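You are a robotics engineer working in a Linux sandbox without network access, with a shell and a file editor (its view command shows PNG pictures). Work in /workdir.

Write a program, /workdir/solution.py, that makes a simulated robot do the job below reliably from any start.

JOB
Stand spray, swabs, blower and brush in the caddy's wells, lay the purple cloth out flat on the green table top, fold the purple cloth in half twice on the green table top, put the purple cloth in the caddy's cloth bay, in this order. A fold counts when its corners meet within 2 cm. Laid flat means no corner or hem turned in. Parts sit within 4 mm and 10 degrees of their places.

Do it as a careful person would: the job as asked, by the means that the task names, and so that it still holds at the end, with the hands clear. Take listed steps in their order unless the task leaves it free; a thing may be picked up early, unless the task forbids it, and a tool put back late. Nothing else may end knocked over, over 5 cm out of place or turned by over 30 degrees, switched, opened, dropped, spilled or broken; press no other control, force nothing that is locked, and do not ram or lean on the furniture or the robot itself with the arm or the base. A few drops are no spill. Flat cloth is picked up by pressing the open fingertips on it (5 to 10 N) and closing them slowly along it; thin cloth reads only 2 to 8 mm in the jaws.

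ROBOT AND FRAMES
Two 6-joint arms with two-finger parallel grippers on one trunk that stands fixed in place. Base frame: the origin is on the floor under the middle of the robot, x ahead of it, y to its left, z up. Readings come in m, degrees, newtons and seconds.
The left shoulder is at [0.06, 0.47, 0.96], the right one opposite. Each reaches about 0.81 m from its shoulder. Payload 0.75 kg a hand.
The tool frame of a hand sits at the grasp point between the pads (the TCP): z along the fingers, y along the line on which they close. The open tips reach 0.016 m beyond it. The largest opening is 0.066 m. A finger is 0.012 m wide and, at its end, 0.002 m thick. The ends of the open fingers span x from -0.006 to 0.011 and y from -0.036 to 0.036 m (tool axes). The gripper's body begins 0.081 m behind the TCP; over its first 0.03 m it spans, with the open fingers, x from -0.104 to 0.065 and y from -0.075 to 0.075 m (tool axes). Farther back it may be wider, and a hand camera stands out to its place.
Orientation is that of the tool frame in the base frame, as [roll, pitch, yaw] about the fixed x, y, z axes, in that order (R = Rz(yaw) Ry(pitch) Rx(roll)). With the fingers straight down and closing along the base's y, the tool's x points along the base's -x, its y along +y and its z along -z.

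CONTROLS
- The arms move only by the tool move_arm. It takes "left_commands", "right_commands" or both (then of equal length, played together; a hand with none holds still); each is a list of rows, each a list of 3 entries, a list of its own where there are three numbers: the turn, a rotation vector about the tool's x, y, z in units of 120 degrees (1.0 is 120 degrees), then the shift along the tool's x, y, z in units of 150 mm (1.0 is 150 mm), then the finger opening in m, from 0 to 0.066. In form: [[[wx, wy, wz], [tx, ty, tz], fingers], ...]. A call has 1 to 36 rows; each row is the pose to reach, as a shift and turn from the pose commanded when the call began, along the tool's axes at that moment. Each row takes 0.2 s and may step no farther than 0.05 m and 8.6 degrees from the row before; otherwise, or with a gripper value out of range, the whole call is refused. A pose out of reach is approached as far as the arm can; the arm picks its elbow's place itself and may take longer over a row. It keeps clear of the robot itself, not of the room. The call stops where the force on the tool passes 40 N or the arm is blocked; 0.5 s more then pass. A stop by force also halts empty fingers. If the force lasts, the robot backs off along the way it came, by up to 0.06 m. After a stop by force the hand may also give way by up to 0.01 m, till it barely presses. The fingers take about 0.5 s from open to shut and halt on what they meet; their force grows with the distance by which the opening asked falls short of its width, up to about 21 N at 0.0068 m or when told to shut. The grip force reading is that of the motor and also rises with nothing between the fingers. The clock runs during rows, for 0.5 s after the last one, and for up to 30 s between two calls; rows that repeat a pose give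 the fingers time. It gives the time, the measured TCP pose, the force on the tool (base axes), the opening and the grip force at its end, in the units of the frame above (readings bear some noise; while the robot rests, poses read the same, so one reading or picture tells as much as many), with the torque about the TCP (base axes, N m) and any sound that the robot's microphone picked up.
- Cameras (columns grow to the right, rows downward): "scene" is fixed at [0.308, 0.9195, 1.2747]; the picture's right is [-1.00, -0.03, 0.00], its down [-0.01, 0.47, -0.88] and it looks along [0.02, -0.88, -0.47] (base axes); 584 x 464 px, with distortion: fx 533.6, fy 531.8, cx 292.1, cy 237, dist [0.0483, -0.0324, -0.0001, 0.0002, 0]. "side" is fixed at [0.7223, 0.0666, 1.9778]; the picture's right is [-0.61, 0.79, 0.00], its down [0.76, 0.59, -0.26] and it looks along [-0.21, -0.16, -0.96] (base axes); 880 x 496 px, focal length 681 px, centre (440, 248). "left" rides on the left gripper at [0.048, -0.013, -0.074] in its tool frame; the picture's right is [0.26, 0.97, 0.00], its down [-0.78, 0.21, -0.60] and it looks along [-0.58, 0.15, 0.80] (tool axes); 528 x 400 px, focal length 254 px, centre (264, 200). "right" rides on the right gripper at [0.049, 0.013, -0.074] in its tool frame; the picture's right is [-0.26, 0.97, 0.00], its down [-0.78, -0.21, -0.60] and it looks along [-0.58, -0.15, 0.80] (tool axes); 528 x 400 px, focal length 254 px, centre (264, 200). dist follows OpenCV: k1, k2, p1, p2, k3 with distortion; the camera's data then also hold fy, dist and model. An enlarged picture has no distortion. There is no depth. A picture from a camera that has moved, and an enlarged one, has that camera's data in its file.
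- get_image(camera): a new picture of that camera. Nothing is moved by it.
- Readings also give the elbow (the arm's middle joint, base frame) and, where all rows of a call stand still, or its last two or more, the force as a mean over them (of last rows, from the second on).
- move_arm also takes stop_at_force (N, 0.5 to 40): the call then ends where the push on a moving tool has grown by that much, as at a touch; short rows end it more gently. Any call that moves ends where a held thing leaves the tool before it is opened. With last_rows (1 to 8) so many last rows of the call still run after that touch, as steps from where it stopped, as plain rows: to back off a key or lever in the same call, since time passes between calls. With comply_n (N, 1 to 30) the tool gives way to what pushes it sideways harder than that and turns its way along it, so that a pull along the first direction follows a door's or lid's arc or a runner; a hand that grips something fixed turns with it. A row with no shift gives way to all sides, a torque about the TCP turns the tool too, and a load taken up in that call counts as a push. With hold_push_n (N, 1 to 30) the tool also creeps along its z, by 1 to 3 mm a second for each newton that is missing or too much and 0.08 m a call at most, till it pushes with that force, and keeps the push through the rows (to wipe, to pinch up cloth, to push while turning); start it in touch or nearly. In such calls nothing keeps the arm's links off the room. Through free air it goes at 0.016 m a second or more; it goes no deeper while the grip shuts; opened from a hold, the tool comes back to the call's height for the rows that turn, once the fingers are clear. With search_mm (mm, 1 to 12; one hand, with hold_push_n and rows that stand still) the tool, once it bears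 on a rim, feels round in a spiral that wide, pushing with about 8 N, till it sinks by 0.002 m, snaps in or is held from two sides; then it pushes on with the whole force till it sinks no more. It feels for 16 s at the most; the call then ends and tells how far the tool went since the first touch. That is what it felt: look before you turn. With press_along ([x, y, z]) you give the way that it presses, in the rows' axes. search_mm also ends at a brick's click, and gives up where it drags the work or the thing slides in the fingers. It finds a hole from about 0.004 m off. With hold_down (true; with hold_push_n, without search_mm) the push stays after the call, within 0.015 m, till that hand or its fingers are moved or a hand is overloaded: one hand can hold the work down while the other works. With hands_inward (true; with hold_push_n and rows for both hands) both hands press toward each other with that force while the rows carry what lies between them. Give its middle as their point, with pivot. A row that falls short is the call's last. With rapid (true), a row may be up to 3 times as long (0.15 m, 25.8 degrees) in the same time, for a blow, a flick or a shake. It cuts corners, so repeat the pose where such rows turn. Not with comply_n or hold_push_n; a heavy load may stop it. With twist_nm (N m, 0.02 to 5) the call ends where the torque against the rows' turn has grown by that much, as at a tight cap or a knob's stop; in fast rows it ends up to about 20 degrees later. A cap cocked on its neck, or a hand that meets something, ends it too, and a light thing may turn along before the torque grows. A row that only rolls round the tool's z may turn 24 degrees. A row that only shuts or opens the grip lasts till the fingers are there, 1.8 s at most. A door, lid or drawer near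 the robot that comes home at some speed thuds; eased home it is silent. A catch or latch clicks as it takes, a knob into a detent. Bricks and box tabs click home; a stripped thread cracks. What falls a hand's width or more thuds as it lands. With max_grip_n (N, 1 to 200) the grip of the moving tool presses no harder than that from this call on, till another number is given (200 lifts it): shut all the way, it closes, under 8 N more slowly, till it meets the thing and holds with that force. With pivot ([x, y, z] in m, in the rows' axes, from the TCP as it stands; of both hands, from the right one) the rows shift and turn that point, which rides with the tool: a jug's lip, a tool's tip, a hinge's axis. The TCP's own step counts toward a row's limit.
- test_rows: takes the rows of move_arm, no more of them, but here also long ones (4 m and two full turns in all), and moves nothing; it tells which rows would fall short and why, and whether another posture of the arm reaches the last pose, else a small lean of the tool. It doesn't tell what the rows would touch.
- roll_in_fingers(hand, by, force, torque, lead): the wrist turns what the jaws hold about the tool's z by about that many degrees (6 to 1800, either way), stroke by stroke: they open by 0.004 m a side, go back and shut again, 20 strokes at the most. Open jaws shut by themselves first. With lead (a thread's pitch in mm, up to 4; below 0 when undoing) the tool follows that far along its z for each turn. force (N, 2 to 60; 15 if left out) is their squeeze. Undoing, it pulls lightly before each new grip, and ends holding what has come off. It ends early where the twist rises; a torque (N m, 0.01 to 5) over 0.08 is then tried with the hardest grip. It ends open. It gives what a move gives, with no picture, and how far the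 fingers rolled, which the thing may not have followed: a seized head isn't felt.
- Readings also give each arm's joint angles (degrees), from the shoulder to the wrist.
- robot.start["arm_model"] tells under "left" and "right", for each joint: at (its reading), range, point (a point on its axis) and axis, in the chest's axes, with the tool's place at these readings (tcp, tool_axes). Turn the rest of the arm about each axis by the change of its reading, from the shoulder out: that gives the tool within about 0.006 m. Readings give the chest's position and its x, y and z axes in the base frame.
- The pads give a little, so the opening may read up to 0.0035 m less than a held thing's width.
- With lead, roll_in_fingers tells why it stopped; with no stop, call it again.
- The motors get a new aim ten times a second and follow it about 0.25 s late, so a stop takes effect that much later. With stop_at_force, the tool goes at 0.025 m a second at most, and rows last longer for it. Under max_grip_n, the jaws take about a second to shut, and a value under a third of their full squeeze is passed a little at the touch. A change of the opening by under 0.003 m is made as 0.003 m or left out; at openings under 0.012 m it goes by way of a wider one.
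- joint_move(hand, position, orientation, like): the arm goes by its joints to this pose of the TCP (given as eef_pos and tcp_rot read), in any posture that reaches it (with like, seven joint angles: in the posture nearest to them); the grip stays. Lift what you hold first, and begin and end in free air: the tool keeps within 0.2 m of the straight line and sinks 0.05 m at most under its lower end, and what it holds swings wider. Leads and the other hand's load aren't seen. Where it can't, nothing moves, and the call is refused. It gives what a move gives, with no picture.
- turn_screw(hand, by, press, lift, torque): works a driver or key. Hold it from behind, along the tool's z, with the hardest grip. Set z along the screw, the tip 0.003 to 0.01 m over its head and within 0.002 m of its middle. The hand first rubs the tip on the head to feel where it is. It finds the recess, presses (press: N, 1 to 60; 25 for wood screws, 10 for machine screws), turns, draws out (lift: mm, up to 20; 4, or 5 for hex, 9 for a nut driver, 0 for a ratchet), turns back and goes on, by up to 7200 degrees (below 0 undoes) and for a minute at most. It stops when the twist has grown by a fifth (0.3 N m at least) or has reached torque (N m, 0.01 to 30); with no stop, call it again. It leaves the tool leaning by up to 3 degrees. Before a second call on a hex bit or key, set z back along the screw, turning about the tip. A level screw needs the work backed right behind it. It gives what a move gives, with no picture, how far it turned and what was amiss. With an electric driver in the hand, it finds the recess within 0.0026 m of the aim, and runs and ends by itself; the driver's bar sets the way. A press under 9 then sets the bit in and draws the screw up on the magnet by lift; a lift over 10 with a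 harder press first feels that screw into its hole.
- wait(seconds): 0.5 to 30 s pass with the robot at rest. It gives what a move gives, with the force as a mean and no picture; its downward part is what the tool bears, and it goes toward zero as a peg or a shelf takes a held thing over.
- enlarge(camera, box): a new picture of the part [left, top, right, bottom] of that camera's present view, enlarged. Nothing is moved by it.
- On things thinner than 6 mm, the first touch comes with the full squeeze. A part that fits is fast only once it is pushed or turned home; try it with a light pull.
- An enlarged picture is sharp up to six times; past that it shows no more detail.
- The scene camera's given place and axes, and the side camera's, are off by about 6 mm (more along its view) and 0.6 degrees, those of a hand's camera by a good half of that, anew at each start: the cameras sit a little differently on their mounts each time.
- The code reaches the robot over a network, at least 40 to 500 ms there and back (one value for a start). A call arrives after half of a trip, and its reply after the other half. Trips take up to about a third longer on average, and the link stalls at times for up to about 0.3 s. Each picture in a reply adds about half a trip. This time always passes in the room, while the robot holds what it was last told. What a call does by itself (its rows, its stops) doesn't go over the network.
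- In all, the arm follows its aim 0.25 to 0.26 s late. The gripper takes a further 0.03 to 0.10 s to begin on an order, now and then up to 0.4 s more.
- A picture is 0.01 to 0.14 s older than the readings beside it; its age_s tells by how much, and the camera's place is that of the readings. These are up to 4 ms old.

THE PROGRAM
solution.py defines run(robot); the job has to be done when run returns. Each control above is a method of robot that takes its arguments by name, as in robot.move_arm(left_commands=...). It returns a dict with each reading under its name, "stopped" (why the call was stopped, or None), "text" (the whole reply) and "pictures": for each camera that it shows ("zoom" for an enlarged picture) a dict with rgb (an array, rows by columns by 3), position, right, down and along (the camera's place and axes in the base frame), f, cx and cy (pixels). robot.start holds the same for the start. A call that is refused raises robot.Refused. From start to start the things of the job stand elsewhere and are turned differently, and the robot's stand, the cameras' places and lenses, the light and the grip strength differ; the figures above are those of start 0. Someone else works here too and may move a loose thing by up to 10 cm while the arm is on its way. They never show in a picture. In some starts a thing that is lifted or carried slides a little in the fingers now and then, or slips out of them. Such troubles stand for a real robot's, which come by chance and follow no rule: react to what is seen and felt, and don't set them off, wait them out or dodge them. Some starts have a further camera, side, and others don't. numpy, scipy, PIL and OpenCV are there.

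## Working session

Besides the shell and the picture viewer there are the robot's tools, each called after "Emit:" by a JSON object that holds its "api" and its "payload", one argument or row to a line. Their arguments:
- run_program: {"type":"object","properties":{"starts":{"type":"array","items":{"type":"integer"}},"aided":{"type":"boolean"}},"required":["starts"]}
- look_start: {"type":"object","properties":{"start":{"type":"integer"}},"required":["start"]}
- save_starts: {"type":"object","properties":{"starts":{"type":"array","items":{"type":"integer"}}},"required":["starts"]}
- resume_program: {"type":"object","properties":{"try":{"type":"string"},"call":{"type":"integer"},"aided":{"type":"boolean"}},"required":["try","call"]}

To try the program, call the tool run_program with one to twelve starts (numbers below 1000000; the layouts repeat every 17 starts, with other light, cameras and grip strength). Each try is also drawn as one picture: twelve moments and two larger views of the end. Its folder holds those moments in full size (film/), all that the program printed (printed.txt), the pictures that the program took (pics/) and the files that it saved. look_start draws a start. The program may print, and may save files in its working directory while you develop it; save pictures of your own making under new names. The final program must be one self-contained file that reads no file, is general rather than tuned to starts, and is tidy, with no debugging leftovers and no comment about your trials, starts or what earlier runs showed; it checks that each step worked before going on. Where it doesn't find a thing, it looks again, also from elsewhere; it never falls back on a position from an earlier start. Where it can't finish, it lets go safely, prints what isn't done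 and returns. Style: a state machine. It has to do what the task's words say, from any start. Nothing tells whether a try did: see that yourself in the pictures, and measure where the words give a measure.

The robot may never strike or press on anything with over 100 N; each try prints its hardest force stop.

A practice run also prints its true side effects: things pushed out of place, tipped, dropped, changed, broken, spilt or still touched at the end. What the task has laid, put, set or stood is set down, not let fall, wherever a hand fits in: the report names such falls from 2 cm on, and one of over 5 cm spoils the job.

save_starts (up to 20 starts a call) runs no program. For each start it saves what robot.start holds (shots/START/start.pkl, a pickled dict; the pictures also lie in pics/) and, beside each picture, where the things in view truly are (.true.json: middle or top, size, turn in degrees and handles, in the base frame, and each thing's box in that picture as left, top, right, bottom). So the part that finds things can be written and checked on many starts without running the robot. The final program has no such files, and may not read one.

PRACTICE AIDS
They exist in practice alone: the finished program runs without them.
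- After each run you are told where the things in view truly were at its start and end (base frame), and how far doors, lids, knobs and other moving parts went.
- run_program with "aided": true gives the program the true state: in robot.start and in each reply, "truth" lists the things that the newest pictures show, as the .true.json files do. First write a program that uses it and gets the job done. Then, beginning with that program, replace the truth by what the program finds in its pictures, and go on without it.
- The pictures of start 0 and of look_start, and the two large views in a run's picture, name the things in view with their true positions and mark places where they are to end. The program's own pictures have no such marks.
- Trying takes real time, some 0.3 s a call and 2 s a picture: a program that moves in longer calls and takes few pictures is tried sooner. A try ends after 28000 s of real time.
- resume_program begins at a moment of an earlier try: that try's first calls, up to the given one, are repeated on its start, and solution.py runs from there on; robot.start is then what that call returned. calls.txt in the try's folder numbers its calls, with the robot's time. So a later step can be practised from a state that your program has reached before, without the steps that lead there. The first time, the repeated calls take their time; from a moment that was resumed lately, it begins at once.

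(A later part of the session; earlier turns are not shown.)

```bash
cd /workdir && cat src/f_cloth.py && cat dev/t_fold.py
```

```text
# ------------------------------------------------------------------ handling the cloth

class ClothHands:
    """What the hands can do with cloth: look at it, pinch, drag, smooth and carry it."""

    GAP = 0.04      # the opening with which cloth is pinched
    PUSH = 8        # how hard the fingertips press on it
    LEANS = (0, 10, -10, 20, -20, 30, -30, 37, -35, 43)
    WAYS = np.array([unit(at(direction(a), z)) for a in range(0, 360, 15) for z in (-0.7, 0.0, 0.7)])

    def __init__(self, site):
        self.site, self.rig, self.arms = site, site.rig, site.arms
        self.seen = None        # the cloth's footprint at the last scan
        self.middle = None      # where it should be now

    # ---- looking

    def overhead(self, hand, target, aside, height):
        """A pose from which the hand's camera looks down on the target between the open fingers."""
        arm = self.arms[hand]
        line = arm.mount.R @ unit([0, 0.2, 1])
        for h, ahead in itertools.product(np.arange(height, 0.2, -0.04), (0, 0.04, 0.08)):
            eye = at(target + aside * h + (ahead, 0), TABLE_Z + h)
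            for yaw in (150, 120, 90, -90, -120, -150, 0):
                R = hand_axes(arm.bearing(eye) + yaw)
                R = swing(R @ line, at(target, TABLE_Z) - eye) @ R
                pose = Pose(eye - R @ arm.mount.p, R)
                if self.site.allows(hand, pose):
                    return pose
        return None

    def locate(self, hand):
        """A rough footprint from one picture: from over the cloth's last place, else from anywhere."""
        table = self.site.table
        centre = (table.low + table.high) / 2
        places = [centre + (0, dy) for dy in (-0.14, -0.32, 0.05, 0.25)]
        for place in places if self.middle is None else [self.middle] + places:
            for _ in range(3):
                pose = self.overhead(hand, place, np.array([-0.35, 0.0]), 0.5)
                if pose is None:
                    break
                self.site.travel(hand, pose, opening=OPEN)
                rough = Footprint([self.site.look(hand)], place, 0.42, cell=0.003)
                if not rough.found:
                    break
                if norm(rough.middle - place) < 0.07:
                    return rough
                place = rough.middle
        raise Trouble("the cloth is not to be seen")

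    def look_down(self, hand, target, aside, rim):
        """An enlarged picture of a rim of points from over a target, as a list that is empty if there is none."""
        pose = self.overhead(hand, target, aside, np.clip(2.2 * np.linalg.norm(rim - target, axis=1).max(), 0.36, 0.5))
        if pose is None:
            return []
        self.site.travel(hand, pose)
        return [self.site.look(hand, np.c_[rim, np.full(len(rim), CLOTH_Z)])]

    def scan(self, flat=False, hand="right", z=CLOTH_Z):
        """The cloth's footprint, from three sides; and from more if a part of it stayed hidden."""
        self.site.use(hand)
        cloth = self.locate(hand)
        rim = cloth.rim(0.025)
        views = [self.site.look(hand, np.c_[rim, np.full(len(rim), CLOTH_Z)])]
        for side in (300, 60):
            views += self.look_down(hand, cloth.middle, 0.27 * direction(side) - (0.06, 0), rim)
        for more in (0.03, 0.05, None):
            area = cloth.middle, np.linalg.norm(rim - cloth.middle, axis=1).max() + 0.02
            cloth = Footprint(views, *area, z=z)
            if not cloth.found:
                raise Trouble("the cloth is not to be seen")
            if len(cloth.unseen) < 6 or more is None:
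                break
            rim = cloth.rim(more)
            views += self.look_down(hand, (cloth.middle + 2 * cloth.unseen[len(cloth.unseen) // 2]) / 3, np.array([-0.2, 0]), rim)
        if flat or cloth.area > 0.6 * CLOTH_SIDE ** 2:
            cloth = Footprint(cloth.registered_views(), *area, z=z)
        DEV.scanned(self.site, cloth, views)  # DEV
        self.seen, self.middle = cloth, cloth.middle
        return cloth

    def make_sure(self, hand):
        """Checks that as much of the cloth's outline as the hand's camera shows is still where it was."""
        view = self.site.look(hand)
        rims = [np.c_[rim, np.full(len(rim), self.seen.z)] for rim in map(self.seen.rim, (-0.012, 0.014))]
        shown = np.min([view.sample(~view.hidden, rim[None]) for rim in rims], 0) > 0.99
        inner, outer = (view.sample(purpleness(view), rim[None]) > 0.5 for rim in rims)
        bare = view.sample(is_green(view.rgb), rims[0][None]) > 0.5
        wrong = (shown & (bare & ~inner | outer)).sum()
        DEV.show("      sure", hand, wrong, shown.sum())  # DEV
        if wrong > 4 + 0.3 * shown.sum():
            raise Trouble("the cloth has been moved")

    # ---- poses

    def clear(self, pose, opening):
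        """Whether the hand keeps off the caddy and the things, and its body off the table."""
        skin = hand_skin(opening)
        points, body = pose.point(skin), skin[:, 2] < -0.05
        solids = [self.site.caddy, *self.site.things.values()]
        return (points[body, 2].min() > TABLE_Z + 0.012 and all(solid.gap(points[body]) > 0.008 for solid in solids)
                and all(solid.gap(points) > 0.003 for solid in solids))

    def apart(self, *poses):
        """Whether the two hands, in these poses, keep off each other and off each other's forearm."""
        skins = [pose.point(hand_skin(self.GAP)) for pose in poses]
        if ((skins[1] @ self.WAYS.T).min(0) - (skins[0] @ self.WAYS.T).max(0)).max() < 0.012:
            return False
        for arm, pose, skin in zip(self.arms.values(), poses, skins[::-1]):
            q = arm.solve(pose)
            joints = arm.chain(arm.q if q is None else q)[1]
            if np.linalg.norm(np.linspace(joints[2], joints[4], 12)[:, None] - skin, axis=2).min() < 0.06:
                return False
        return True

    def can_press(self, hand, places, axes, gap=GAP):
        """Whether both fingertips can be pressed on the table at all of these places."""
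        poses = [tip_pose(at(place, TABLE_Z + 0.005), axes) for place in places]
        return all(self.site.table.inset(pose.tip + np.outer((-gap, gap), axes[:, 1]) / 2).min() > 0.008
                   and self.clear(pose, gap)
                   and self.site.allows(hand, pose.shifted(-0.013 * UP), pose.shifted(0.04 * UP), opening=gap, margin=1.5)
                   for pose in poses)

    def levels(self, hand, places, yaw, gap=GAP):
        """The axes of this yaw with which the hand can press on the places, the steepest first."""
        return (R for R in (hand_axes(yaw, lean) for lean in self.LEANS) if self.can_press(hand, places, R, gap))

    def level_like(self, hand, places, axes, gap=GAP):
        """The axes nearest to the given ones with which the hand can press on the places, or None."""
        yaw = lean_and_yaw(axes)[1]
        options = [hand_axes(yaw + by, lean) for by in (-24, -12, 0, 12, 24) for lean in self.LEANS]
        options.sort(key=lambda R: norm(R[:, 2] - axes[:, 2]) ** 2 + 3 * norm(R[:, 1] - axes[:, 1]) ** 2)
        return next((R for R in options if self.can_press(hand, places, R, gap)), None)

    def aloft(self, hand, tip, axes):
        """The pose with the shut fingers at a point, leaning from these axes and raised no more than is needed."""
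        arm = self.arms[hand]
        way = at(direction(arm.bearing(tip) - 90), 0)
        leaning = [turn(np.radians(lean) * way) @ axes for lean in sorted(range(-32, 81, 4), key=abs)]
        leaning = [R for R in leaning if R[2, 2] < -0.15]
        poses = (tip_pose(tip + by * UP, R) for by in np.arange(0, 0.06, 0.006) for R in leaning)
        pose = next((pose for pose in poses if arm.spans(pose) and self.clear(pose, 0.0)
                     and self.site.allows(hand, pose, opening=0.0, margin=1.5)), None)
        return pose or arm.drawn_in(tip_pose(tip + max(TABLE_Z + 0.12 - tip[2], 0) * UP, leaning[-1]))

    def both_aloft(self, tips, axes):
        way = at(direction(heading(tips[1] - tips[0]) - 90), 0)
        for tilt in np.radians(np.arange(0, 41, 5)):
            poses = [self.aloft(hand, tip, turn(side * tilt * way) @ R)
                     for hand, tip, R, side in zip(HANDS, tips, axes, (1, -1))]
            if self.apart(*poses):
                break
        return poses

    def pinches(self, hand, corner, yaws):
        """Ways to pinch a corner, given yaws with their costs, the best first: (cost, pose on the table)."""
        for cost, yaw in sorted(yaws):
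            x, y = direction(yaw), direction(yaw + 90)
            place = corner.tip + sum(hem * (0.005 + (self.GAP / 2 + 0.002) * abs(y @ hem) + 0.007 * abs(x @ hem))
                                     for hem in corner.hems)
            for R in itertools.islice(self.levels(hand, [place], yaw), 4):
                yield cost + (1 - R[2, 2] ** 2) * 2, tip_pose(at(place, TABLE_Z), R)

    # ---- one hand

    def giving(self, hand):
        """The way in which the arm gives when the table pushes its fingers up. Pressed against it, they do not slide."""
        reach = self.arms[hand].pose.tip - self.arms[hand].shoulder
        return unit(UP + at(unit(reach[:2]), 0) * min(1.25 * -reach[2] / norm(reach[:2]), 0.6))

    def bear(self, hand, rows, push):
        along = -self.giving(hand) @ self.arms[hand].aim.R
        return self.rig.send({hand: rows}, hold_push_n=push, press_along=along.tolist())

    def pressing(self, hand, rows, push):
        """Plays rows of (level shift and turn, opening) while the fingertips press on the table."""
        start = self.arms[hand].aim
        for _ in range(4):
            start = Pose(at(start.p, self.arms[hand].aim.p[2]), start.R)
            stopped = self.bear(hand, [(tip_pose(start.tip + at(move, 0), spin(sum(move[2:])) @ start.R), opening)
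                                       for move, opening in rows], push)
            if not stopped:
                return
            # Cloth that shifts under the fingertips can end the call as a lost load would.
            row = re.search(r"row (\d+).*left the tool", stopped)
            if row is None:
                break
            rows = rows[min(int(row[1]), len(rows)) - 1:]
        raise Trouble(f"the {hand} hand was stopped on the cloth ({stopped})")

    def approach(self, hand, pose, opening):
        """Brings the hand over a pose on the table."""
        if norm(self.rig.aimed(hand).tip - pose.tip - 0.05 * UP) > 0.003 or self.arms[hand].opening != opening:
            self.site.travel(hand, pose.shifted(0.05 * UP), opening=opening, height=TABLE_Z + 0.1)

    def touch(self, hand, pose, opening, push, within=0.004):
        """Comes down on a pose on the table, anew if it would miss it along the jaws, and presses."""
        arm = self.arms[hand]
        self.approach(hand, pose, opening)
        low = pose.shifted((0.003 + 0.008 * norm(pose.R[:2, 2])) * UP + 0.004 * self.giving(hand))
        arm.aim = arm.read
        self.site.move(hand, low, step=0.02)
        for _ in range(3):
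            miss = low.tip - arm.pose.tip
            if abs(miss @ pose.R[:, 1]) < within and norm(miss) < max(within, 0.005):
                break
            aimed = self.rig.aimed(hand)
            again = tip_pose(aimed.tip + miss, low.R @ arm.pose.R.T @ aimed.R)
            self.site.move(hand, arm.drawn_in(again.shifted(0.035 * UP)), again, step=0.02)
        self.pressing(hand, [((0, 0), opening)] * 6, push)

    def even_out(self, hand, slope, push):
        """Rocks the pressing hand until the line of its fingertips has this slope, so that both bear alike."""
        arm = self.arms[hand]
        for _ in range(4):
            jaw = arm.pose.R[:, 1]
            if abs(jaw[2] - slope) < 0.004:
                break
            rocked = tip_pose(arm.aim.tip, turn((slope - jaw[2]) * unit(np.cross(jaw, UP))) @ arm.aim.R)
            self.bear(hand, [(rocked, arm.opening)] * 2, push)

    def rise(self, by, *hands):
        ways = {}
        for hand in hands:
            arm = self.arms[hand]
            relieved = self.rig.aimed(hand).shifted((0.02 if arm.pressed else 0.0) * self.giving(hand))
            ways[hand] = [arm.drawn_in(relieved), arm.drawn_in(relieved.shifted(by * UP))]
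        self.rig.follow(ways, 0.025)
        for arm in map(self.arms.get, hands):
            arm.aim = arm.read

    def hover(self, *hands):
        """Raises pressing hands until their fingertips are just clear of the cloth."""
        starts = {hand: self.arms[hand].pose.tip for hand in hands}
        for by in [0.012] + [0.004] * 8:
            low = [hand for hand in hands if self.arms[hand].pose.tip[2] < starts[hand][2] + 0.0015]
            if not low:
                break
            self.rig.follow({hand: [self.rig.aimed(hand).shifted(by * self.giving(hand))] for hand in low})

    def holds(self, hand):
        return self.arms[hand].opening == 0 and self.arms[hand].width > 0.0012

    def pinch(self, hand, pose, inward):
        """Pinches up the cloth at a pose on the table; if that fails, a little farther in."""
        for deeper in (0.0, 0.004, 0.012):
            self.touch(hand, pose.shifted(at(deeper * inward, 0)), self.GAP, self.PUSH)
            self.pressing(hand, [((0, 0), opening) for opening in np.linspace(self.GAP, 0, 4)[1:]], self.PUSH)
            self.rise(0.02, hand)
            DEV.show("   pinch", hand, pose.tip[:2].round(3), "yaw %.0f lean %.0f" % (lean_and_yaw(pose.R)[1], np.degrees(norm(lean_and_yaw(pose.R)[0]))), self.arms[hand].width)  # DEV
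            if self.holds(hand):
                return
        raise Trouble(f"the {hand} hand got no hold of the cloth")

    def unpinch(self, hand, outward):
        """Lets go while pressing, which spreads the pleat again. Only the outer jaw moves."""
        jaw = self.arms[hand].pose.R[:2, 1]
        away = jaw * np.sign(jaw @ outward) / 2 + 0.1 * outward
        self.pressing(hand, [((0, 0), 0.0)] * 6, 6)
        self.pressing(hand, [(away * w, w) for w in np.r_[np.linspace(0.014, self.GAP + 0.006, 4), self.GAP + 0.006]], 6)

    def release(self, *hands):
        """Opens shut fingers just a little, so that they push no cloth aside, and raises them."""
        shut = [hand for hand in hands if self.arms[hand].opening < 0.02]
        if shut:
            self.rig.set_fingers(dict.fromkeys(shut, 0.02), rows=2)
        self.rise(0.08, *hands)

    def pressable(self, places, yaws, gap, turning=0):
        """A hand that can press on these places, turning on the way to the last, and its axes; or None."""
        for hand in HANDS[::-1]:
            for yaw in sorted(yaws, key=lambda yaw: abs(wrap(yaw + turning / 2 - self.arms[hand].bearing(places[0])))):
                for R in self.levels(hand, places[:1], yaw, gap):
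                    if self.can_press(hand, places[-1:], spin(turning) @ R, gap):
                        return hand, R
        return None

    def slide(self, hand, by, turning=0):
        """Slides and turns the cloth on which the hand presses, and lifts the hand."""
        arm = self.arms[hand]
        goal = arm.pose.tip[:2] + by
        for angle in turning, 0:
            rest = goal - arm.pose.tip[:2]
            count = min(int(max(norm(rest) / 0.012, abs(angle) / 4)) + 1, 36)
            if norm(rest) > 0.004 or angle:
                self.pressing(hand, [(np.r_[rest, angle] * (i + 1) / count, arm.opening) for i in range(count)], 3)
        self.rise(0.04, hand)

    def drag(self, start, by, turning=0):
        """Presses on a spot of the cloth and slides it over the table, as far as one hand gets."""
        for share in (1, 0.7, 0.4):
            found = self.pressable([start, start + share * by], range(0, 360, 30), self.GAP, share * turning)
            if found:
                self.site.use(found[0])
                self.touch(found[0], tip_pose(at(start, TABLE_Z), found[1]), self.GAP, 3, within=0.01)
                self.slide(found[0], share * by, share * turning)
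                self.middle = self.middle + share * by
                return
        raise Trouble("no hand gets to that part of the cloth")

    def smooth(self, place, outward):
        """One fingertip pins the cloth at a place while the other sweeps outward just over it. Returns whether it could."""
        for way in heading(outward) + np.array([0, 20, -20, 40, -40]):
            out = direction(way)
            found = self.pressable([place + OPEN / 2 * out], (way + 90, way - 90), OPEN)
            if found and self.can_press(found[0], [place], found[1], 0.0):
                hand, R = found[0], turn(np.radians(3) * np.cross(at(out, 0), UP)) @ found[1]
                self.site.use(hand)
                self.touch(hand, tip_pose(at(place, TABLE_Z), R), 0.0, 4)
                self.pressing(hand, [(out * w / 2, w) for w in np.r_[np.linspace(0, OPEN, 9)[1:], OPEN]], 4)
                self.rise(0.04, hand)
                return True
        return False

    # ---- both hands

    def together(self, pairs, step=0.03, **options):
        """Takes both hands, with the cloth, through pairs of poses."""
        stopped = self.rig.follow({hand: [pair[i] for pair in pairs] for i, hand in enumerate(HANDS)}, step, **options)
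        if stopped or not all(map(self.holds, HANDS)):
            raise Trouble(f"the cloth was not carried to the end ({stopped or 'it slipped out'})")

    def make_way(self):
        """Takes the right hand to where it waits for the left one to take hold."""
        tip = at((self.site.table.low[0] + 0.13, self.site.caddy.pose.p[1] - 0.55), TABLE_Z + 0.25)
        self.site.travel("right", self.aloft("right", tip, hand_axes(0)))

    def part(self):
        """Takes the hands a little way from each other, and up."""
        away = at(unit((self.arms["left"].pose.tip - self.arms["right"].pose.tip)[:2]), 0)
        self.rig.follow({hand: [self.arms[hand].drawn_in(self.rig.aimed(hand).shifted(by * away + 0.02 * UP))]
                         for hand, by in zip(HANDS, (0.02, -0.07))}, 0.02)

    def narrow(self, width, rows, still):
        """Narrows both hands. Where `still` gives a way, they follow their jaws on that side, which stay in place."""
        return self.rig.send({hand: [(arm.aim.shifted(at(still, 0) * (arm.opening - w) / 2), w)
                                     for w in np.linspace(arm.opening, width, rows + 1)[1:]]
                              for hand, arm in self.arms.items()})

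    def gather(self, width, still):
        """Narrows both pressing hands to a width, and presses anew whenever that is cut short."""
        for _ in range(4):
            rows = round((max(arm.opening for arm in self.arms.values()) - width) / 0.007)
            if rows < 1 or not self.narrow(width, rows, still):
                return
            DEV.show("        cut short at", [a.width for a in self.arms.values()], [a.force for a in self.arms.values()])  # DEV
            for hand, arm in self.arms.items():
                self.pressing(hand, [((0, 0), max(arm.width, width))] * 6, self.PUSH)

    def pinch_ridge(self, poses, gap, within=0.002, still=(0, 0)):
        """Both hands pinch at once, which raises a straight ridge between them. They shut just clear of the table."""
        self.make_way()
        self.approach("left", poses[0], gap)
        self.make_sure("left")
        for hand, pose in zip(HANDS, poses):
            self.touch(hand, pose, gap, self.PUSH, within)
            self.even_out(hand, pose.R[2, 1], self.PUSH)
        DEV.show("   ridge", *[(((a.pose.tip - p.tip) * 1e3).round(1), "yaw %.0f lean %.0f slope %.3f" % (lean_and_yaw(p.R)[1], np.degrees(norm(lean_and_yaw(p.R)[0])), a.pose.R[2, 1]), a.force) for a, p in zip(self.arms.values(), poses)])  # DEV
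        for width in np.linspace(gap, 0.017, round((gap - 0.017) / 0.014) + 1)[1:]:
            self.gather(width, still)
        self.hover(*HANDS)
        for width in (0.011, 0.0):
            self.rig.set_fingers(dict.fromkeys(HANDS, width), rows=2 if width == 0 else 1)
        DEV.show("        ", *[(((a.pose.tip - p.tip) * 1e3).round(1), a.width, a.force) for a, p in zip(self.arms.values(), poses)]); DEV.snap("ridge")  # DEV
        self.rise(0.02, *HANDS)
        if not all(map(self.holds, HANDS)):
            raise Trouble("a hand got no hold of the cloth")

    def span(self):
        return norm(self.arms["left"].pose.tip - self.arms["right"].pose.tip)

    def stretch(self):
        """Draws the right hand away from the left until the cloth between them is taut. Returns their distance."""
        arm = self.arms["right"]
        for _ in range(7):
            was, away = self.span(), unit(arm.pose.tip - self.arms["left"].pose.tip)
            self.rig.send({"right": [(arm.aim, 0.0)] * 14}, hold_push_n=2, press_along=(away @ arm.aim.R).tolist())
            if self.span() < was + 0.02:
                break
        DEV.show("   stretch %.3f %.3f" % (was, self.span()))  # DEV
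        for arm in self.arms.values():
            arm.aim = arm.read
        return self.span()
import sys; sys.path.insert(0,'/workdir/dev')
from t_spread import *
import traceback as _tb
def rect(o,w,h,ang=0):
    s=Sheet.__new__(Sheet); c=o+np.array([w/2,-h/2]); R=spin(ang)[:2,:2]
    s.corners=c+np.array([[w,h],[-w,h],[-w,-h],[w,-h]])/2@R.T
    s.outline=np.concatenate([np.linspace(s.corners[k],s.corners[(k+1)%4],50) for k in range(4)]); s.misfit=0; s.sides=np.linalg.norm(np.roll(s.corners,-1,0)-s.corners,axis=1)
    s.moved_onto=lambda cloth,by,edge: rect(o+by,w,h,ang); return s
for k in map(int,sys.argv[2:]):
    site=layout(k); fake(site,False); H=ClothHands(site); S=Spreader(H); F=Folder(S); F.far_corner=lambda g,a:g; DEV.ways=1; H.scan=lambda **k:type('C',(),dict(outline=np.zeros((1,2)),area=1));H.make_sure=lambda h:None; DEV.sheet=lambda *a:None; Sheet.__init__=lambda s,c:None; H.middle=np.zeros(2)
    print('==== layout',k,site.table.low,site.caddy.place); t=time.time(); x0=max(S.edge,.25)
    for c,step,sh in (('1',F.fold_once,rect(np.array([x0+.02,S.wall-.022]),.31,.31)),('2',F.fold_again,rect(np.array([x0+.022,S.wall-.025]),.31,.155)),('3',F.stow,rect(np.array([x0+.02,S.wall-.026]),.16,.157))):
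        if c not in sys.argv[1]: continue
        site.park('left'); site.park('right'); print('--',step.__name__)
        try: step(sh)
        except Trouble as e: print("TROUBLE",e); print(*[l for l in _tb.format_exc().splitlines() if "line" in l],sep="\n"); site=layout(k); fake(site,False); H.site=S.site=F.site=site; H.rig=site.rig; H.arms=S.arms=F.arms=site.arms
    print('cpu %.1f'%(time.time()-t))
```

```bash
cd /workdir && cat src/g_spread.py src/z_job.py && cat exp/full.py exp/var.py
```

```text
# ------------------------------------------------------------------ laying the cloth out flat

class Spreader:
    """Opens the cloth: hangs it from two corners and draws it onto the table over the near edge."""

    def __init__(self, hands):
        self.hands, self.site, self.arms = hands, hands.site, hands.arms
        self.smoothed = []      # the corners that were smoothed since the cloth was laid: (place, what it lacked)
        self.tried = []         # the pairs of places at which the cloth could not be lifted
        self.shifts = 0         # how often it was slid since it was lifted

    @property
    def edge(self):
        return max(self.site.table.low[0], Site.STAND_X) + 0.007

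    @property
    def brink(self):
        """The x at which the cloth hangs before it is drawn onto the table."""
        return max(self.edge - 0.06, Site.STAND_X + 0.022)

    @property
    def wall(self):
        """The y at which the caddy begins."""
        return self.site.caddy.pose.point(np.r_[Caddy.HALF, 0] * [[1, -1, 0], [-1, -1, 0]])[:, 1].min()

    @property
    def lane(self):
        """The y along which the left hand draws the cloth, past the caddy."""
        return self.wall - 0.046

    def choose_pairs(self, cloth):
        """Pairs of corners for the left and the right hand, the likeliest ends of one hem first.

        Best, the cloth lies to the right of the way from one to the other: it is then laid with the same face up.
        Of a cloth that was laid before, the left hem is taken: what the hands spoilt then comes to hang free.
        """
        ways = (160, 55), (55, -55), (-160, -55), (125, -125), (90, -90)
        pairs = [(cloth.extreme(a, 0.03), cloth.extreme(b, 0.03)) for a, b in ways]
        if cloth.area < 0.3 * CLOTH_SIDE ** 2:
            left, right = cloth.extreme(80, 0.06), cloth.extreme(-110, 0.075)
            far = cloth.between(left, right)
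            pairs = [(far, right), (left, far)][::1 if far.quality > 0.1 else -1] + [(left, right)] + pairs
        pairs = [(left, right) for left, right in pairs if 0.1 < norm(left.tip - right.tip) < 1.08 * CLOTH_SIDE]
        return sorted(pairs, key=lambda pair: sum(norm(pair[0].tip - a) + norm(pair[1].tip - b) < 0.04 for a, b in self.tried))

    def plan_pinches(self, left, right):
        """For each hand a pose to take its corner in, and how it turns to bring the hem in line; or None.

        The jaws close along the hem, so that the hem stays straight between the hands.
        """
        line, choices = unit(right.tip - left.tip), []
        for hand, corner, aside in zip(HANDS, (left, right), (0.0, 0.24)):
            hem = max((side * hem for hem in corner.hems for side in (-1, 1)), key=lambda hem: hem @ line)
            way, arm, yaws = heading(hem if corner.quality > 0.3 else line), self.arms[hand], []
            by = wrap(-90 - way)
            for side, off in itertools.product((90, -90), (0, -15, 15, -30, 30)):
                first = wrap(way + side + off - arm.bearing(corner.tip))
                last = first + arm.bearing(corner.tip) + by - arm.bearing((self.edge + 0.2, self.lane - aside))
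                if abs(first) < 158 and abs(last) < 150:
                    yaws.append(((off / 25) ** 2 + (first / 250) ** 2 + (last / 100) ** 2, way + side + off))
            choices.append([(cost, pose, by) for cost, pose in itertools.islice(self.hands.pinches(hand, corner, yaws), 16)])
            if not choices[-1]:
                return None
        pairs = sorted(itertools.product(*choices), key=lambda pair: pair[0][0] + pair[1][0])
        return next(((a[1:], b[1:]) for a, b in pairs[:120] if self.hands.apart(a[1].shifted(0.04 * UP), b[1])), None)

    def shift_for(self, cloth, corners):
        """A slide and turn that keep the cloth on the free table and let the hands take two corners; or None."""
        steps, front = np.arange(-0.4, 0.4, 0.02), self.site.caddy.pose.p[0] - Caddy.HALF[0]
        moves = []
        for angle in (0, -15, 15, -30, 30):
            shifts = np.array(list(itertools.product(steps, steps, [angle])))
            points = cloth.moved(cloth.outline[::10], (0, 0, angle)) + shifts[:, None, :2]
            moves += list(shifts[(points[..., 0].min(1) > max(self.edge, Site.STAND_X + 0.03) + 0.006)
                                 & ((points - (front, self.wall)).min(2).max(1) < -0.015)])

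        def moved(move):
            return [Corner(cloth.moved(corner.tip, move), direction(heading(corner.inward) + move[2]), corner.quality)
                    for corner in corners]

        def strain(move):
            reaches = [norm(corner.tip - arm.shoulder[:2]) for corner, arm in zip(moved(move), self.arms.values())]
            return (0.05 * norm(move[:2]) + (move[2] / 200) ** 2
                    + 10 * norm(np.maximum(np.subtract(reaches, (0.59, 0.66)), 0)) ** 2)

        def works(move):
            return self.plan_pinches(*moved(move))

        first = next(filter(works, sorted(moves, key=strain)[:16]), None)
        if first is None:
            return None
        move = np.mean([move for move in moves if norm(move - first) < 0.03 and works(move)], axis=0)
        return move if norm(move) > 0.012 else None

    def shift(self, cloth, move):
        """Slides and turns the whole cloth, by a spot from which it trails along like that."""
        DEV.show("   shift", move)  # DEV
        self.shifts += 1
        way = unit(move[:2])
        ahead = 0.55 * ((cloth.outline - cloth.middle) @ way).max()
        aside = np.clip(0.14 * cloth.area * np.radians(move[2]) / max(norm(move[:2]), 0.01), -0.09, 0.09)
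        spot = cloth.inside(cloth.middle + ahead * way + aside * direction(heading(way) - 90), 0.03)
        self.hands.drag(spot, cloth.moved(spot, move) - spot, move[2])

    def hang(self, corners, plan):
        """Lifts the cloth by two corners and stretches it. Returns the hands' axes and their distance."""
        hands = self.hands
        hands.make_way()
        for hand, corner, (pose, _) in zip(HANDS, corners, plan):
            hands.pinch(hand, pose, corner.inward)
        a, b = (self.arms[hand].pose.tip[:2] for hand in HANDS)
        goal, by, way = np.array([self.edge + 0.1, self.lane - 0.02]), wrap(-90 - heading(b - a)), []
        for share, height in ((0.05, 0.1), (0.3, 0.2), (0.65, 0.29), (1, 0.34)):
            tip = at(a + share * (goal - a), TABLE_Z + height)
            line = at(direction(heading(b - a) + share * by), 0) * min(norm(b - a), 0.21)
            axes = [spin(share * own) @ steeper(pose.R, 45 - 25 * share) for pose, own in plan]
            way.append(hands.both_aloft((tip, tip + line), axes))
        hands.together(way)
        return axes, hands.stretch() - 0.004

    def lay(self, axes, span, overturned):
        """Draws the hanging cloth onto the table, away from the robot; the table's edge opens what is curled under."""
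        hands, edge, brink = self.hands, self.edge, self.brink
        if brink < edge:
            way, far = [(brink, 0.34), (brink, 0.2), (brink, 0.06), (edge + 0.02, 0.04), (edge + 0.1, 0.03)], edge + 0.325
        else:
            way = [(brink + x, height) for x, height in ((0, 0.34), (0, 0.3), (0.05, 0.22), (0.13, 0.13), (0.22, 0.05))]
            far = brink + 0.315

        def places(x):
            return [np.array([x, self.wall - 0.03 - hands.GAP - aside]) for aside in (0, span)]

        for x in np.arange(far, way[-1][0], -0.012):
            level = [hands.level_like(hand, [place, place + (0, 0.025 * side)], R)
                     for hand, place, R, side in zip(HANDS, places(x), axes, (1, -1))]
            if all(R is not None for R in level):
                end = [tip_pose(at(place, TABLE_Z + 0.012), R) for place, R in zip(places(x), level)]
                if hands.apart(*end):
                    break
        else:
            x, overturned = way[-1][0] + 0.04, True
            end = hands.both_aloft([at(place, TABLE_Z + 0.016) for place in places(x)], axes)
        DEV.snap("hang", "scene")  # DEV
        hands.together([hands.both_aloft([at(place, TABLE_Z + height) for place in places(mark)], axes)
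                        for mark, height in way] + [[pose.shifted(0.012 * UP) for pose in end], end])
        DEV.snap("laid"); DEV.show("   laid", overturned, "short %.3f" % (far - x), "t", DEV.time)  # DEV
        hands.middle = np.mean(places(x - 0.1), 0)
        for hand, outward in () if overturned else (("right", direction(-90)), ("left", direction(90))):
            hands.unpinch(hand, outward)
        DEV.snap("unpinched")  # DEV
        hands.release("right")
        self.draw_on(places(x - 0.008), np.array([far - x, 0]))

    def draw_on(self, places, rest):
        """Takes the left hand off the hem between two places; if it was too short, the right draws the cloth on."""
        hands, pose = self.hands, None
        for share in (0.5, 0.65, 0.8, 1) if norm(rest) > 0.01 else ():
            place = places[0] + share * (places[1] - places[0])
            poses = (tip_pose(at(place, TABLE_Z), R) for yaw in (0, 15, 30, 50)
                     for R in hands.levels("right", [place, place + rest], yaw))
            pose = next((pose for pose in poses if all(hands.apart(self.arms["left"].pose.shifted(a * UP), pose.shifted(b * UP))
                                                       for a, b in ((0, 0), (0, 0.1), (0.06, 0)))), None)
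            if pose:
                hands.touch("right", pose, hands.GAP, 3)
                break
        hands.release("left")
        if pose:
            hands.slide("right", rest)
            hands.middle = hands.middle + rest

    def open_out(self, cloth):
        """One step toward an open cloth: slides it within reach, or hangs and lays it."""
        over = self.edge + 0.004 - cloth.outline[:, 0].min()
        if over > 0 and self.shifts < 5:
            hangs = np.ptp(cloth.outline[cloth.outline[:, 0] < self.edge + 0.004, 1])
            self.shift(cloth, np.array([min(over + 0.03 + 0.3 * hangs, 0.12), 0, 0]))
            return
        pairs = self.choose_pairs(cloth)
        for may_shift in self.shifts < 3, self.shifts < 6:
            for left, right in pairs:
                plan = self.plan_pinches(left, right)
                DEV.show("   pair", DEV.which(self.site, left), DEV.which(self.site, right), plan is not None)  # DEV
                if plan:
                    self.tried.append((left.tip, right.tip))
                    self.shifts = 0
                    overturned = (cloth.middle - left.tip) @ direction(heading(right.tip - left.tip) + 90) > 0
                    axes, span = self.hang((left, right), plan)
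                    if span > CLOTH_SIDE - 0.025:   # these are opposite corners: it would only be laid doubled
                        self.put_down()
                    else:
                        self.lay(axes, span, overturned)
                    self.tried, self.smoothed = [], []
                    return
                by = self.shift_for(cloth, (left, right)) if may_shift else None
                if by is not None:
                    self.shift(cloth, by)
                    return
        self.shifts = 0
        self.shift(cloth, at(np.array([self.edge + 0.17, self.lane - 0.15]) - cloth.middle, -20))

    def rough_corners(self, sheet):
        """The corners that are turned in or stand up, and that smoothing has not yet failed to help."""
        rough = []
        for k, tip in enumerate(sheet.corners if sheet.open else []):
            before = [lack for way, lack in self.smoothed if way @ unit(tip - sheet.middle) > 0.8]
            helped = not before or len(before) < 3 and sheet.lacks[k] < before[-1] - 0.004
            if helped and (sheet.lacks[k] > Sheet.ROUND or sheet.raised[k] > 0.005):
                rough.append(k)
        return rough

    def smooth(self, cloth, sheet):
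        """Sweeps the rough corners outward, from behind where their tips lie if they are turned in."""
        done, corners = False, self.rough_corners(sheet)
        for k in corners:
            out, first = unit(sheet.corners[k] - sheet.middle), max(2 * sheet.lacks[k] + 0.018, 0.045)
            if self.hands.smooth(sheet.corners[k] - first * out, out):
                DEV.show("   smoothed", k, "%.3f" % first)  # DEV
                if first > 0.062:
                    self.hands.smooth(sheet.corners[k] - 0.048 * out, out)
                self.smoothed.append((out, sheet.lacks[k]))
                done = True
        if not done and sheet.outline[:, 1].max() > self.wall - 0.09:
            self.shift(cloth, np.array([0, self.wall - 0.11 - sheet.outline[:, 1].max(), 0]))
        elif not done:
            self.smoothed += [(unit(sheet.corners[k] - sheet.middle), 0.0) for k in corners]

    def put_down(self):
        """Lets go of the cloth, wherever the hands are; a hand that holds it aloft first lays it on the table."""
        hands = self.hands
        aloft = [hand for hand, arm in self.arms.items()
                 if hands.holds(hand) and (arm.pose.tip[2] > TABLE_Z + 0.06 or arm.pose.tip[0] < self.edge + 0.08)]
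        for hand, arm in self.arms.items():
            arm.aim = arm.read
            if hand not in aloft[-1:] and (arm.opening < 0.02 or arm.pose.tip[2] < TABLE_Z + 0.1):
                hands.release(hand)
        if hands.span() < 0.3:
            hands.part()
        for hand in aloft[-1:]:
            pose, y = self.arms[hand].pose, self.lane - (0.05 if hand == "left" else 0.15)
            self.site.use(hand)
            way = ((pose.tip, 0.34), ((self.edge + 0.06, y), 0.34), ((self.edge + 0.16, y), 0.12), ((self.edge + 0.22, y), 0.025))
            self.site.move(hand, *[hands.aloft(hand, at(place, TABLE_Z + height), steeper(pose.R, 10)) for place, height in way])
            hands.release(hand)
            hands.middle = np.array([self.edge + 0.15, y])
# ------------------------------------------------------------------ the job

class Job:
    """The state machine. Each state is a method that returns the next state, or None at the end."""

    def __init__(self, robot):
        self.site = Site(Rig(robot))
        self.stocker = Stocker(self.site)
        self.hands = ClothHands(self.site)
        self.spreader = Spreader(self.hands)
        self.folder = Folder(self.spreader)
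        self.name = self.near = None    # the thing that is being put away, and where it was last
        self.cloth = self.sheet = None  # the cloth as it was last seen
        self.folds = 0                  # how many folds were begun since it lay flat
        self.stowed = False
        self.visits = collections.Counter()

    def count(self, what, limit):
        """Gives up when the same thing has been tried too often."""
        self.visits[what] += 1
        if self.visits[what] > limit:
            raise GiveUp(f"too many tries to {what}")

    def run(self, state):
        while state:
            DEV.state(self, state)  # DEV
            try:
                state = state()
            except GiveUp as reason:
                print("giving up:", reason)
                state = self.give_up
            except (Trouble, ArithmeticError, LookupError, ValueError) as trouble:
                print("trouble:", trouble)
                None if isinstance(trouble, Trouble) else DEV.show(_tb.format_exc())  # DEV
                state = self.recover

    def survey(self):
        self.site.survey()
        self.stocker.take_stock()
        return self.next_thing

    def next_thing(self):
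        self.name = next((name for name in SHAPES if name not in self.stocker.seated), None)
        if self.name is None:
            return self.finish if self.stowed else self.inspect
        self.near = None
        return self.pick if self.name in self.site.things else self.seek

    def seek(self):
        self.count(f"find the {self.name}", 8)
        self.stocker.seek(self.name, self.near)
        return self.pick

    def pick(self):
        self.count(f"pick up the {self.name}", 9)
        thing = self.site.things[self.name]
        self.near = thing.along(0.04)
        hand, grasp = self.stocker.plan_pick(thing)
        DEV.show("   grasp", hand, "yaw %.0f lean %.0f" % (lean_and_yaw(grasp.R)[1], np.degrees(norm(lean_and_yaw(grasp.R)[0]))))  # DEV
        return self.seat if self.stocker.pick(hand, self.name, grasp) else self.seek

    def seat(self):
        stocker = self.stocker
        for _ in range(2):
            goal = stocker.fit_to_seat(stocker.hand, stocker.held)
            if goal is None:
                break
            stocker.carry(goal)
            if stocker.seat():
                stocker.let_go()
                return self.check_seat
        return self.set_aside

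    def check_seat(self):
        stocker, well = self.stocker, self.site.caddy.well(self.name)
        if stocker.is_seated(self.name, self.site.look("left")) or stocker.is_seated(self.name, stocker.glance(well)):
            stocker.seated.append(self.name)
            return self.next_thing
        self.near = well
        return self.seek

    def set_aside(self):
        """Puts the held thing down where it can be taken with a better grasp."""
        stocker = self.stocker
        near = self.site.arms[stocker.hand].pose.p
        goal = (stocker.fit_to_stand(stocker.hand, stocker.held, near)
                or stocker.fit_to_lay(stocker.hand, stocker.held, near))
        if goal is None:
            raise GiveUp(f"there is no place to put the {self.name} down")
        self.near = goal.p
        stocker.set_down(goal)
        return self.seek

    def recover(self):
        """After a stop or a loss: goes on from what the hand now holds."""
        self.count("recover", 25)
        stocker = self.stocker
        if self.site.table is None:
            return self.survey
        if self.name is None:
            self.spreader.put_down()
            return self.check_wells if self.stowed else self.inspect
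        if stocker.hand and self.site.arms[stocker.hand].width > 0.003:
            stocker.feel_and_see()
            stocker.lift(0.06)
            return self.seat
        if stocker.hand:
            self.near = self.site.arms[stocker.hand].pose.p
            stocker.hand = stocker.held = None
        for hand, arm in self.site.arms.items():
            if arm.pose.tip[2] < Site.SAFE_Z - 0.02:
                self.site.rig.go(hand, arm.drawn_in(stocker.backed_off(self.site.rig.aimed(hand), 0.12)), step=0.025)
        thing = self.site.things.get(self.name)
        if thing and norm((thing.foot - self.site.caddy.well(self.name))[:2]) < 0.01:
            return self.check_seat
        return self.seek

    def inspect(self):
        """Looks at the cloth, and goes on from the shape that it has."""
        self.count("get the cloth into shape", 45)
        self.cloth = self.hands.scan(flat=self.folds > 0)
        self.sheet = Sheet(self.cloth)
        DEV.sheet(self.site, self.sheet)  # DEV
        if self.site.caddy.beyond_bay(self.cloth.middle[None])[0] < 0:
            return self.check_bay
        while self.folds and not self.sheet.folded(self.folds):
            self.folds -= 1
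        if self.folds:
            return self.fold if self.folds == 1 else self.stow
        if self.spreader.rough_corners(self.sheet):
            return self.smooth
        return self.fold if self.sheet.flat else self.spread

    def spread(self):
        self.spreader.open_out(self.cloth)
        return self.inspect

    def smooth(self):
        self.spreader.smooth(self.cloth, self.sheet)
        return self.inspect

    def fold(self):
        self.folds += 1
        (self.folder.fold_once if self.folds == 1 else self.folder.fold_again)(self.sheet)
        return self.inspect

    def stow(self):
        self.folder.stow(self.sheet)
        return self.check_bay

    def check_bay(self):
        self.count("put the cloth in the bay", 6)
        self.cloth = self.hands.scan(flat=True, hand="left", z=CLOTH_Z + Caddy.FLOOR_Z)
        self.stocker.follow_caddy(self.cloth.views[0])
        self.sheet = Sheet(self.cloth)
        beyond = self.site.caddy.beyond_bay(self.cloth.outline)
        DEV.sheet(self.site, self.sheet); DEV.show("   beyond bay %.4f" % beyond.max(), self.site.caddy.place)  # DEV
        if beyond.min() > 0:
            return self.inspect
        self.stowed = self.folds == 2 and beyond.max() < 0.004 and self.sheet.folded(2)
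        return self.check_wells if self.stowed else self.fetch

    def fetch(self):
        self.folds = 0
        self.folder.fetch(self.cloth)
        return self.inspect

    def check_wells(self):
        """Makes sure that the work with the cloth has left the four things in their wells."""
        stocker, doubtful = self.stocker, list(self.stocker.seated)
        for aside in (80, 50, 0, -50):
            view = doubtful and stocker.glance(self.site.caddy.pose.point([0, Caddy.WELL_Y, 0]), (aside, 0))
            doubtful = [name for name in doubtful if view and not stocker.is_seated(name, view)]
        for name in doubtful:
            stocker.seated.remove(name)
            del self.site.things[name]
        return self.next_thing

    def finish(self):
        for hand in HANDS:
            self.site.park(hand)
        return None

    def give_up(self):
        """Lets go safely and tells what is not done."""
        for step in self.set_aside if self.stocker.hand else self.spreader.put_down, self.finish:
                step()
        undone = [f"the {name} is not in its well" for name in SHAPES if name not in self.stocker.seated]
        undone += ["the cloth is not folded twice"] * (self.folds < 2) + ["the cloth is not in its bay"] * (not self.stowed)
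        print("not done:", "; ".join(undone) or "the last check")
        return None


def run(robot):
    job = Job(robot)
    job.run(job.survey)
MINUTES=50
def print(*a,**k):
    with open('log.txt','a') as f: _bi.print(*a,file=f)
def dev_job(robot):
    robot=Spy(robot); DEV.attach(robot); DEV.t0=_time.time(); DEV.deadline=DEV.t0+60*MINUTES; DEV.trail=[]
    DEV.fixed={c:dict({k:v for k,v in p.items() if k!='rgb'},shape=p['rgb'].shape[:2]) for c,p in robot.start['pictures'].items()}
    return robot,Job(robot)
def dev_state_hook(job,state):
    site=job.site
    if site.table is not None:
        DEV.centre=np.array([(site.table.low[0]+site.table.high[0])/2-.03,site.caddy.pose.p[1]-.36,.74])
        if state.__name__=='inspect' and 'inspect' not in DEV.trail: DEV.keep('state',dev_state(site))
    DEV.trail.append(state.__name__)
    print(state.__name__,job.name or '','call',DEV.calls,'t',DEV.time,'real %.1f'%((_time.time()-DEV.t0)/60))
DEV.state=dev_state_hook
def run(robot):
    robot,job=dev_job(robot); end='done'
    try: job.run(job.survey)
    except GiveUp as e: end='GIVEUP %s'%e
    except TimeUp: end='TIMEUP'
    except Exception: end='CRASH'; print(_tb.format_exc())
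    cloth=[s for s in DEV.trail if s in('spread','smooth','fold','stow','recover','fetch','give_up')]
    _bi.print(end,len(job.stocker.seated),' '.join(cloth),'calls',DEV.calls,'real %.0f'%((_time.time()-DEV.t0)/60)); print('END',end)
_full_run=run
def run(robot):
    k=int(abs(robot.start['pictures']['scene']['position'][0])*1e4)
    ClothHands.GAP=(.04,.032)[k%2]; Folder.BITE=(.03,.022)[k//2%2]
    print('VARIANT',ClothHands.GAP,Folder.BITE); _bi.print('V',ClothHands.GAP,Folder.BITE,end=' ')
    _full_run(robot)
```

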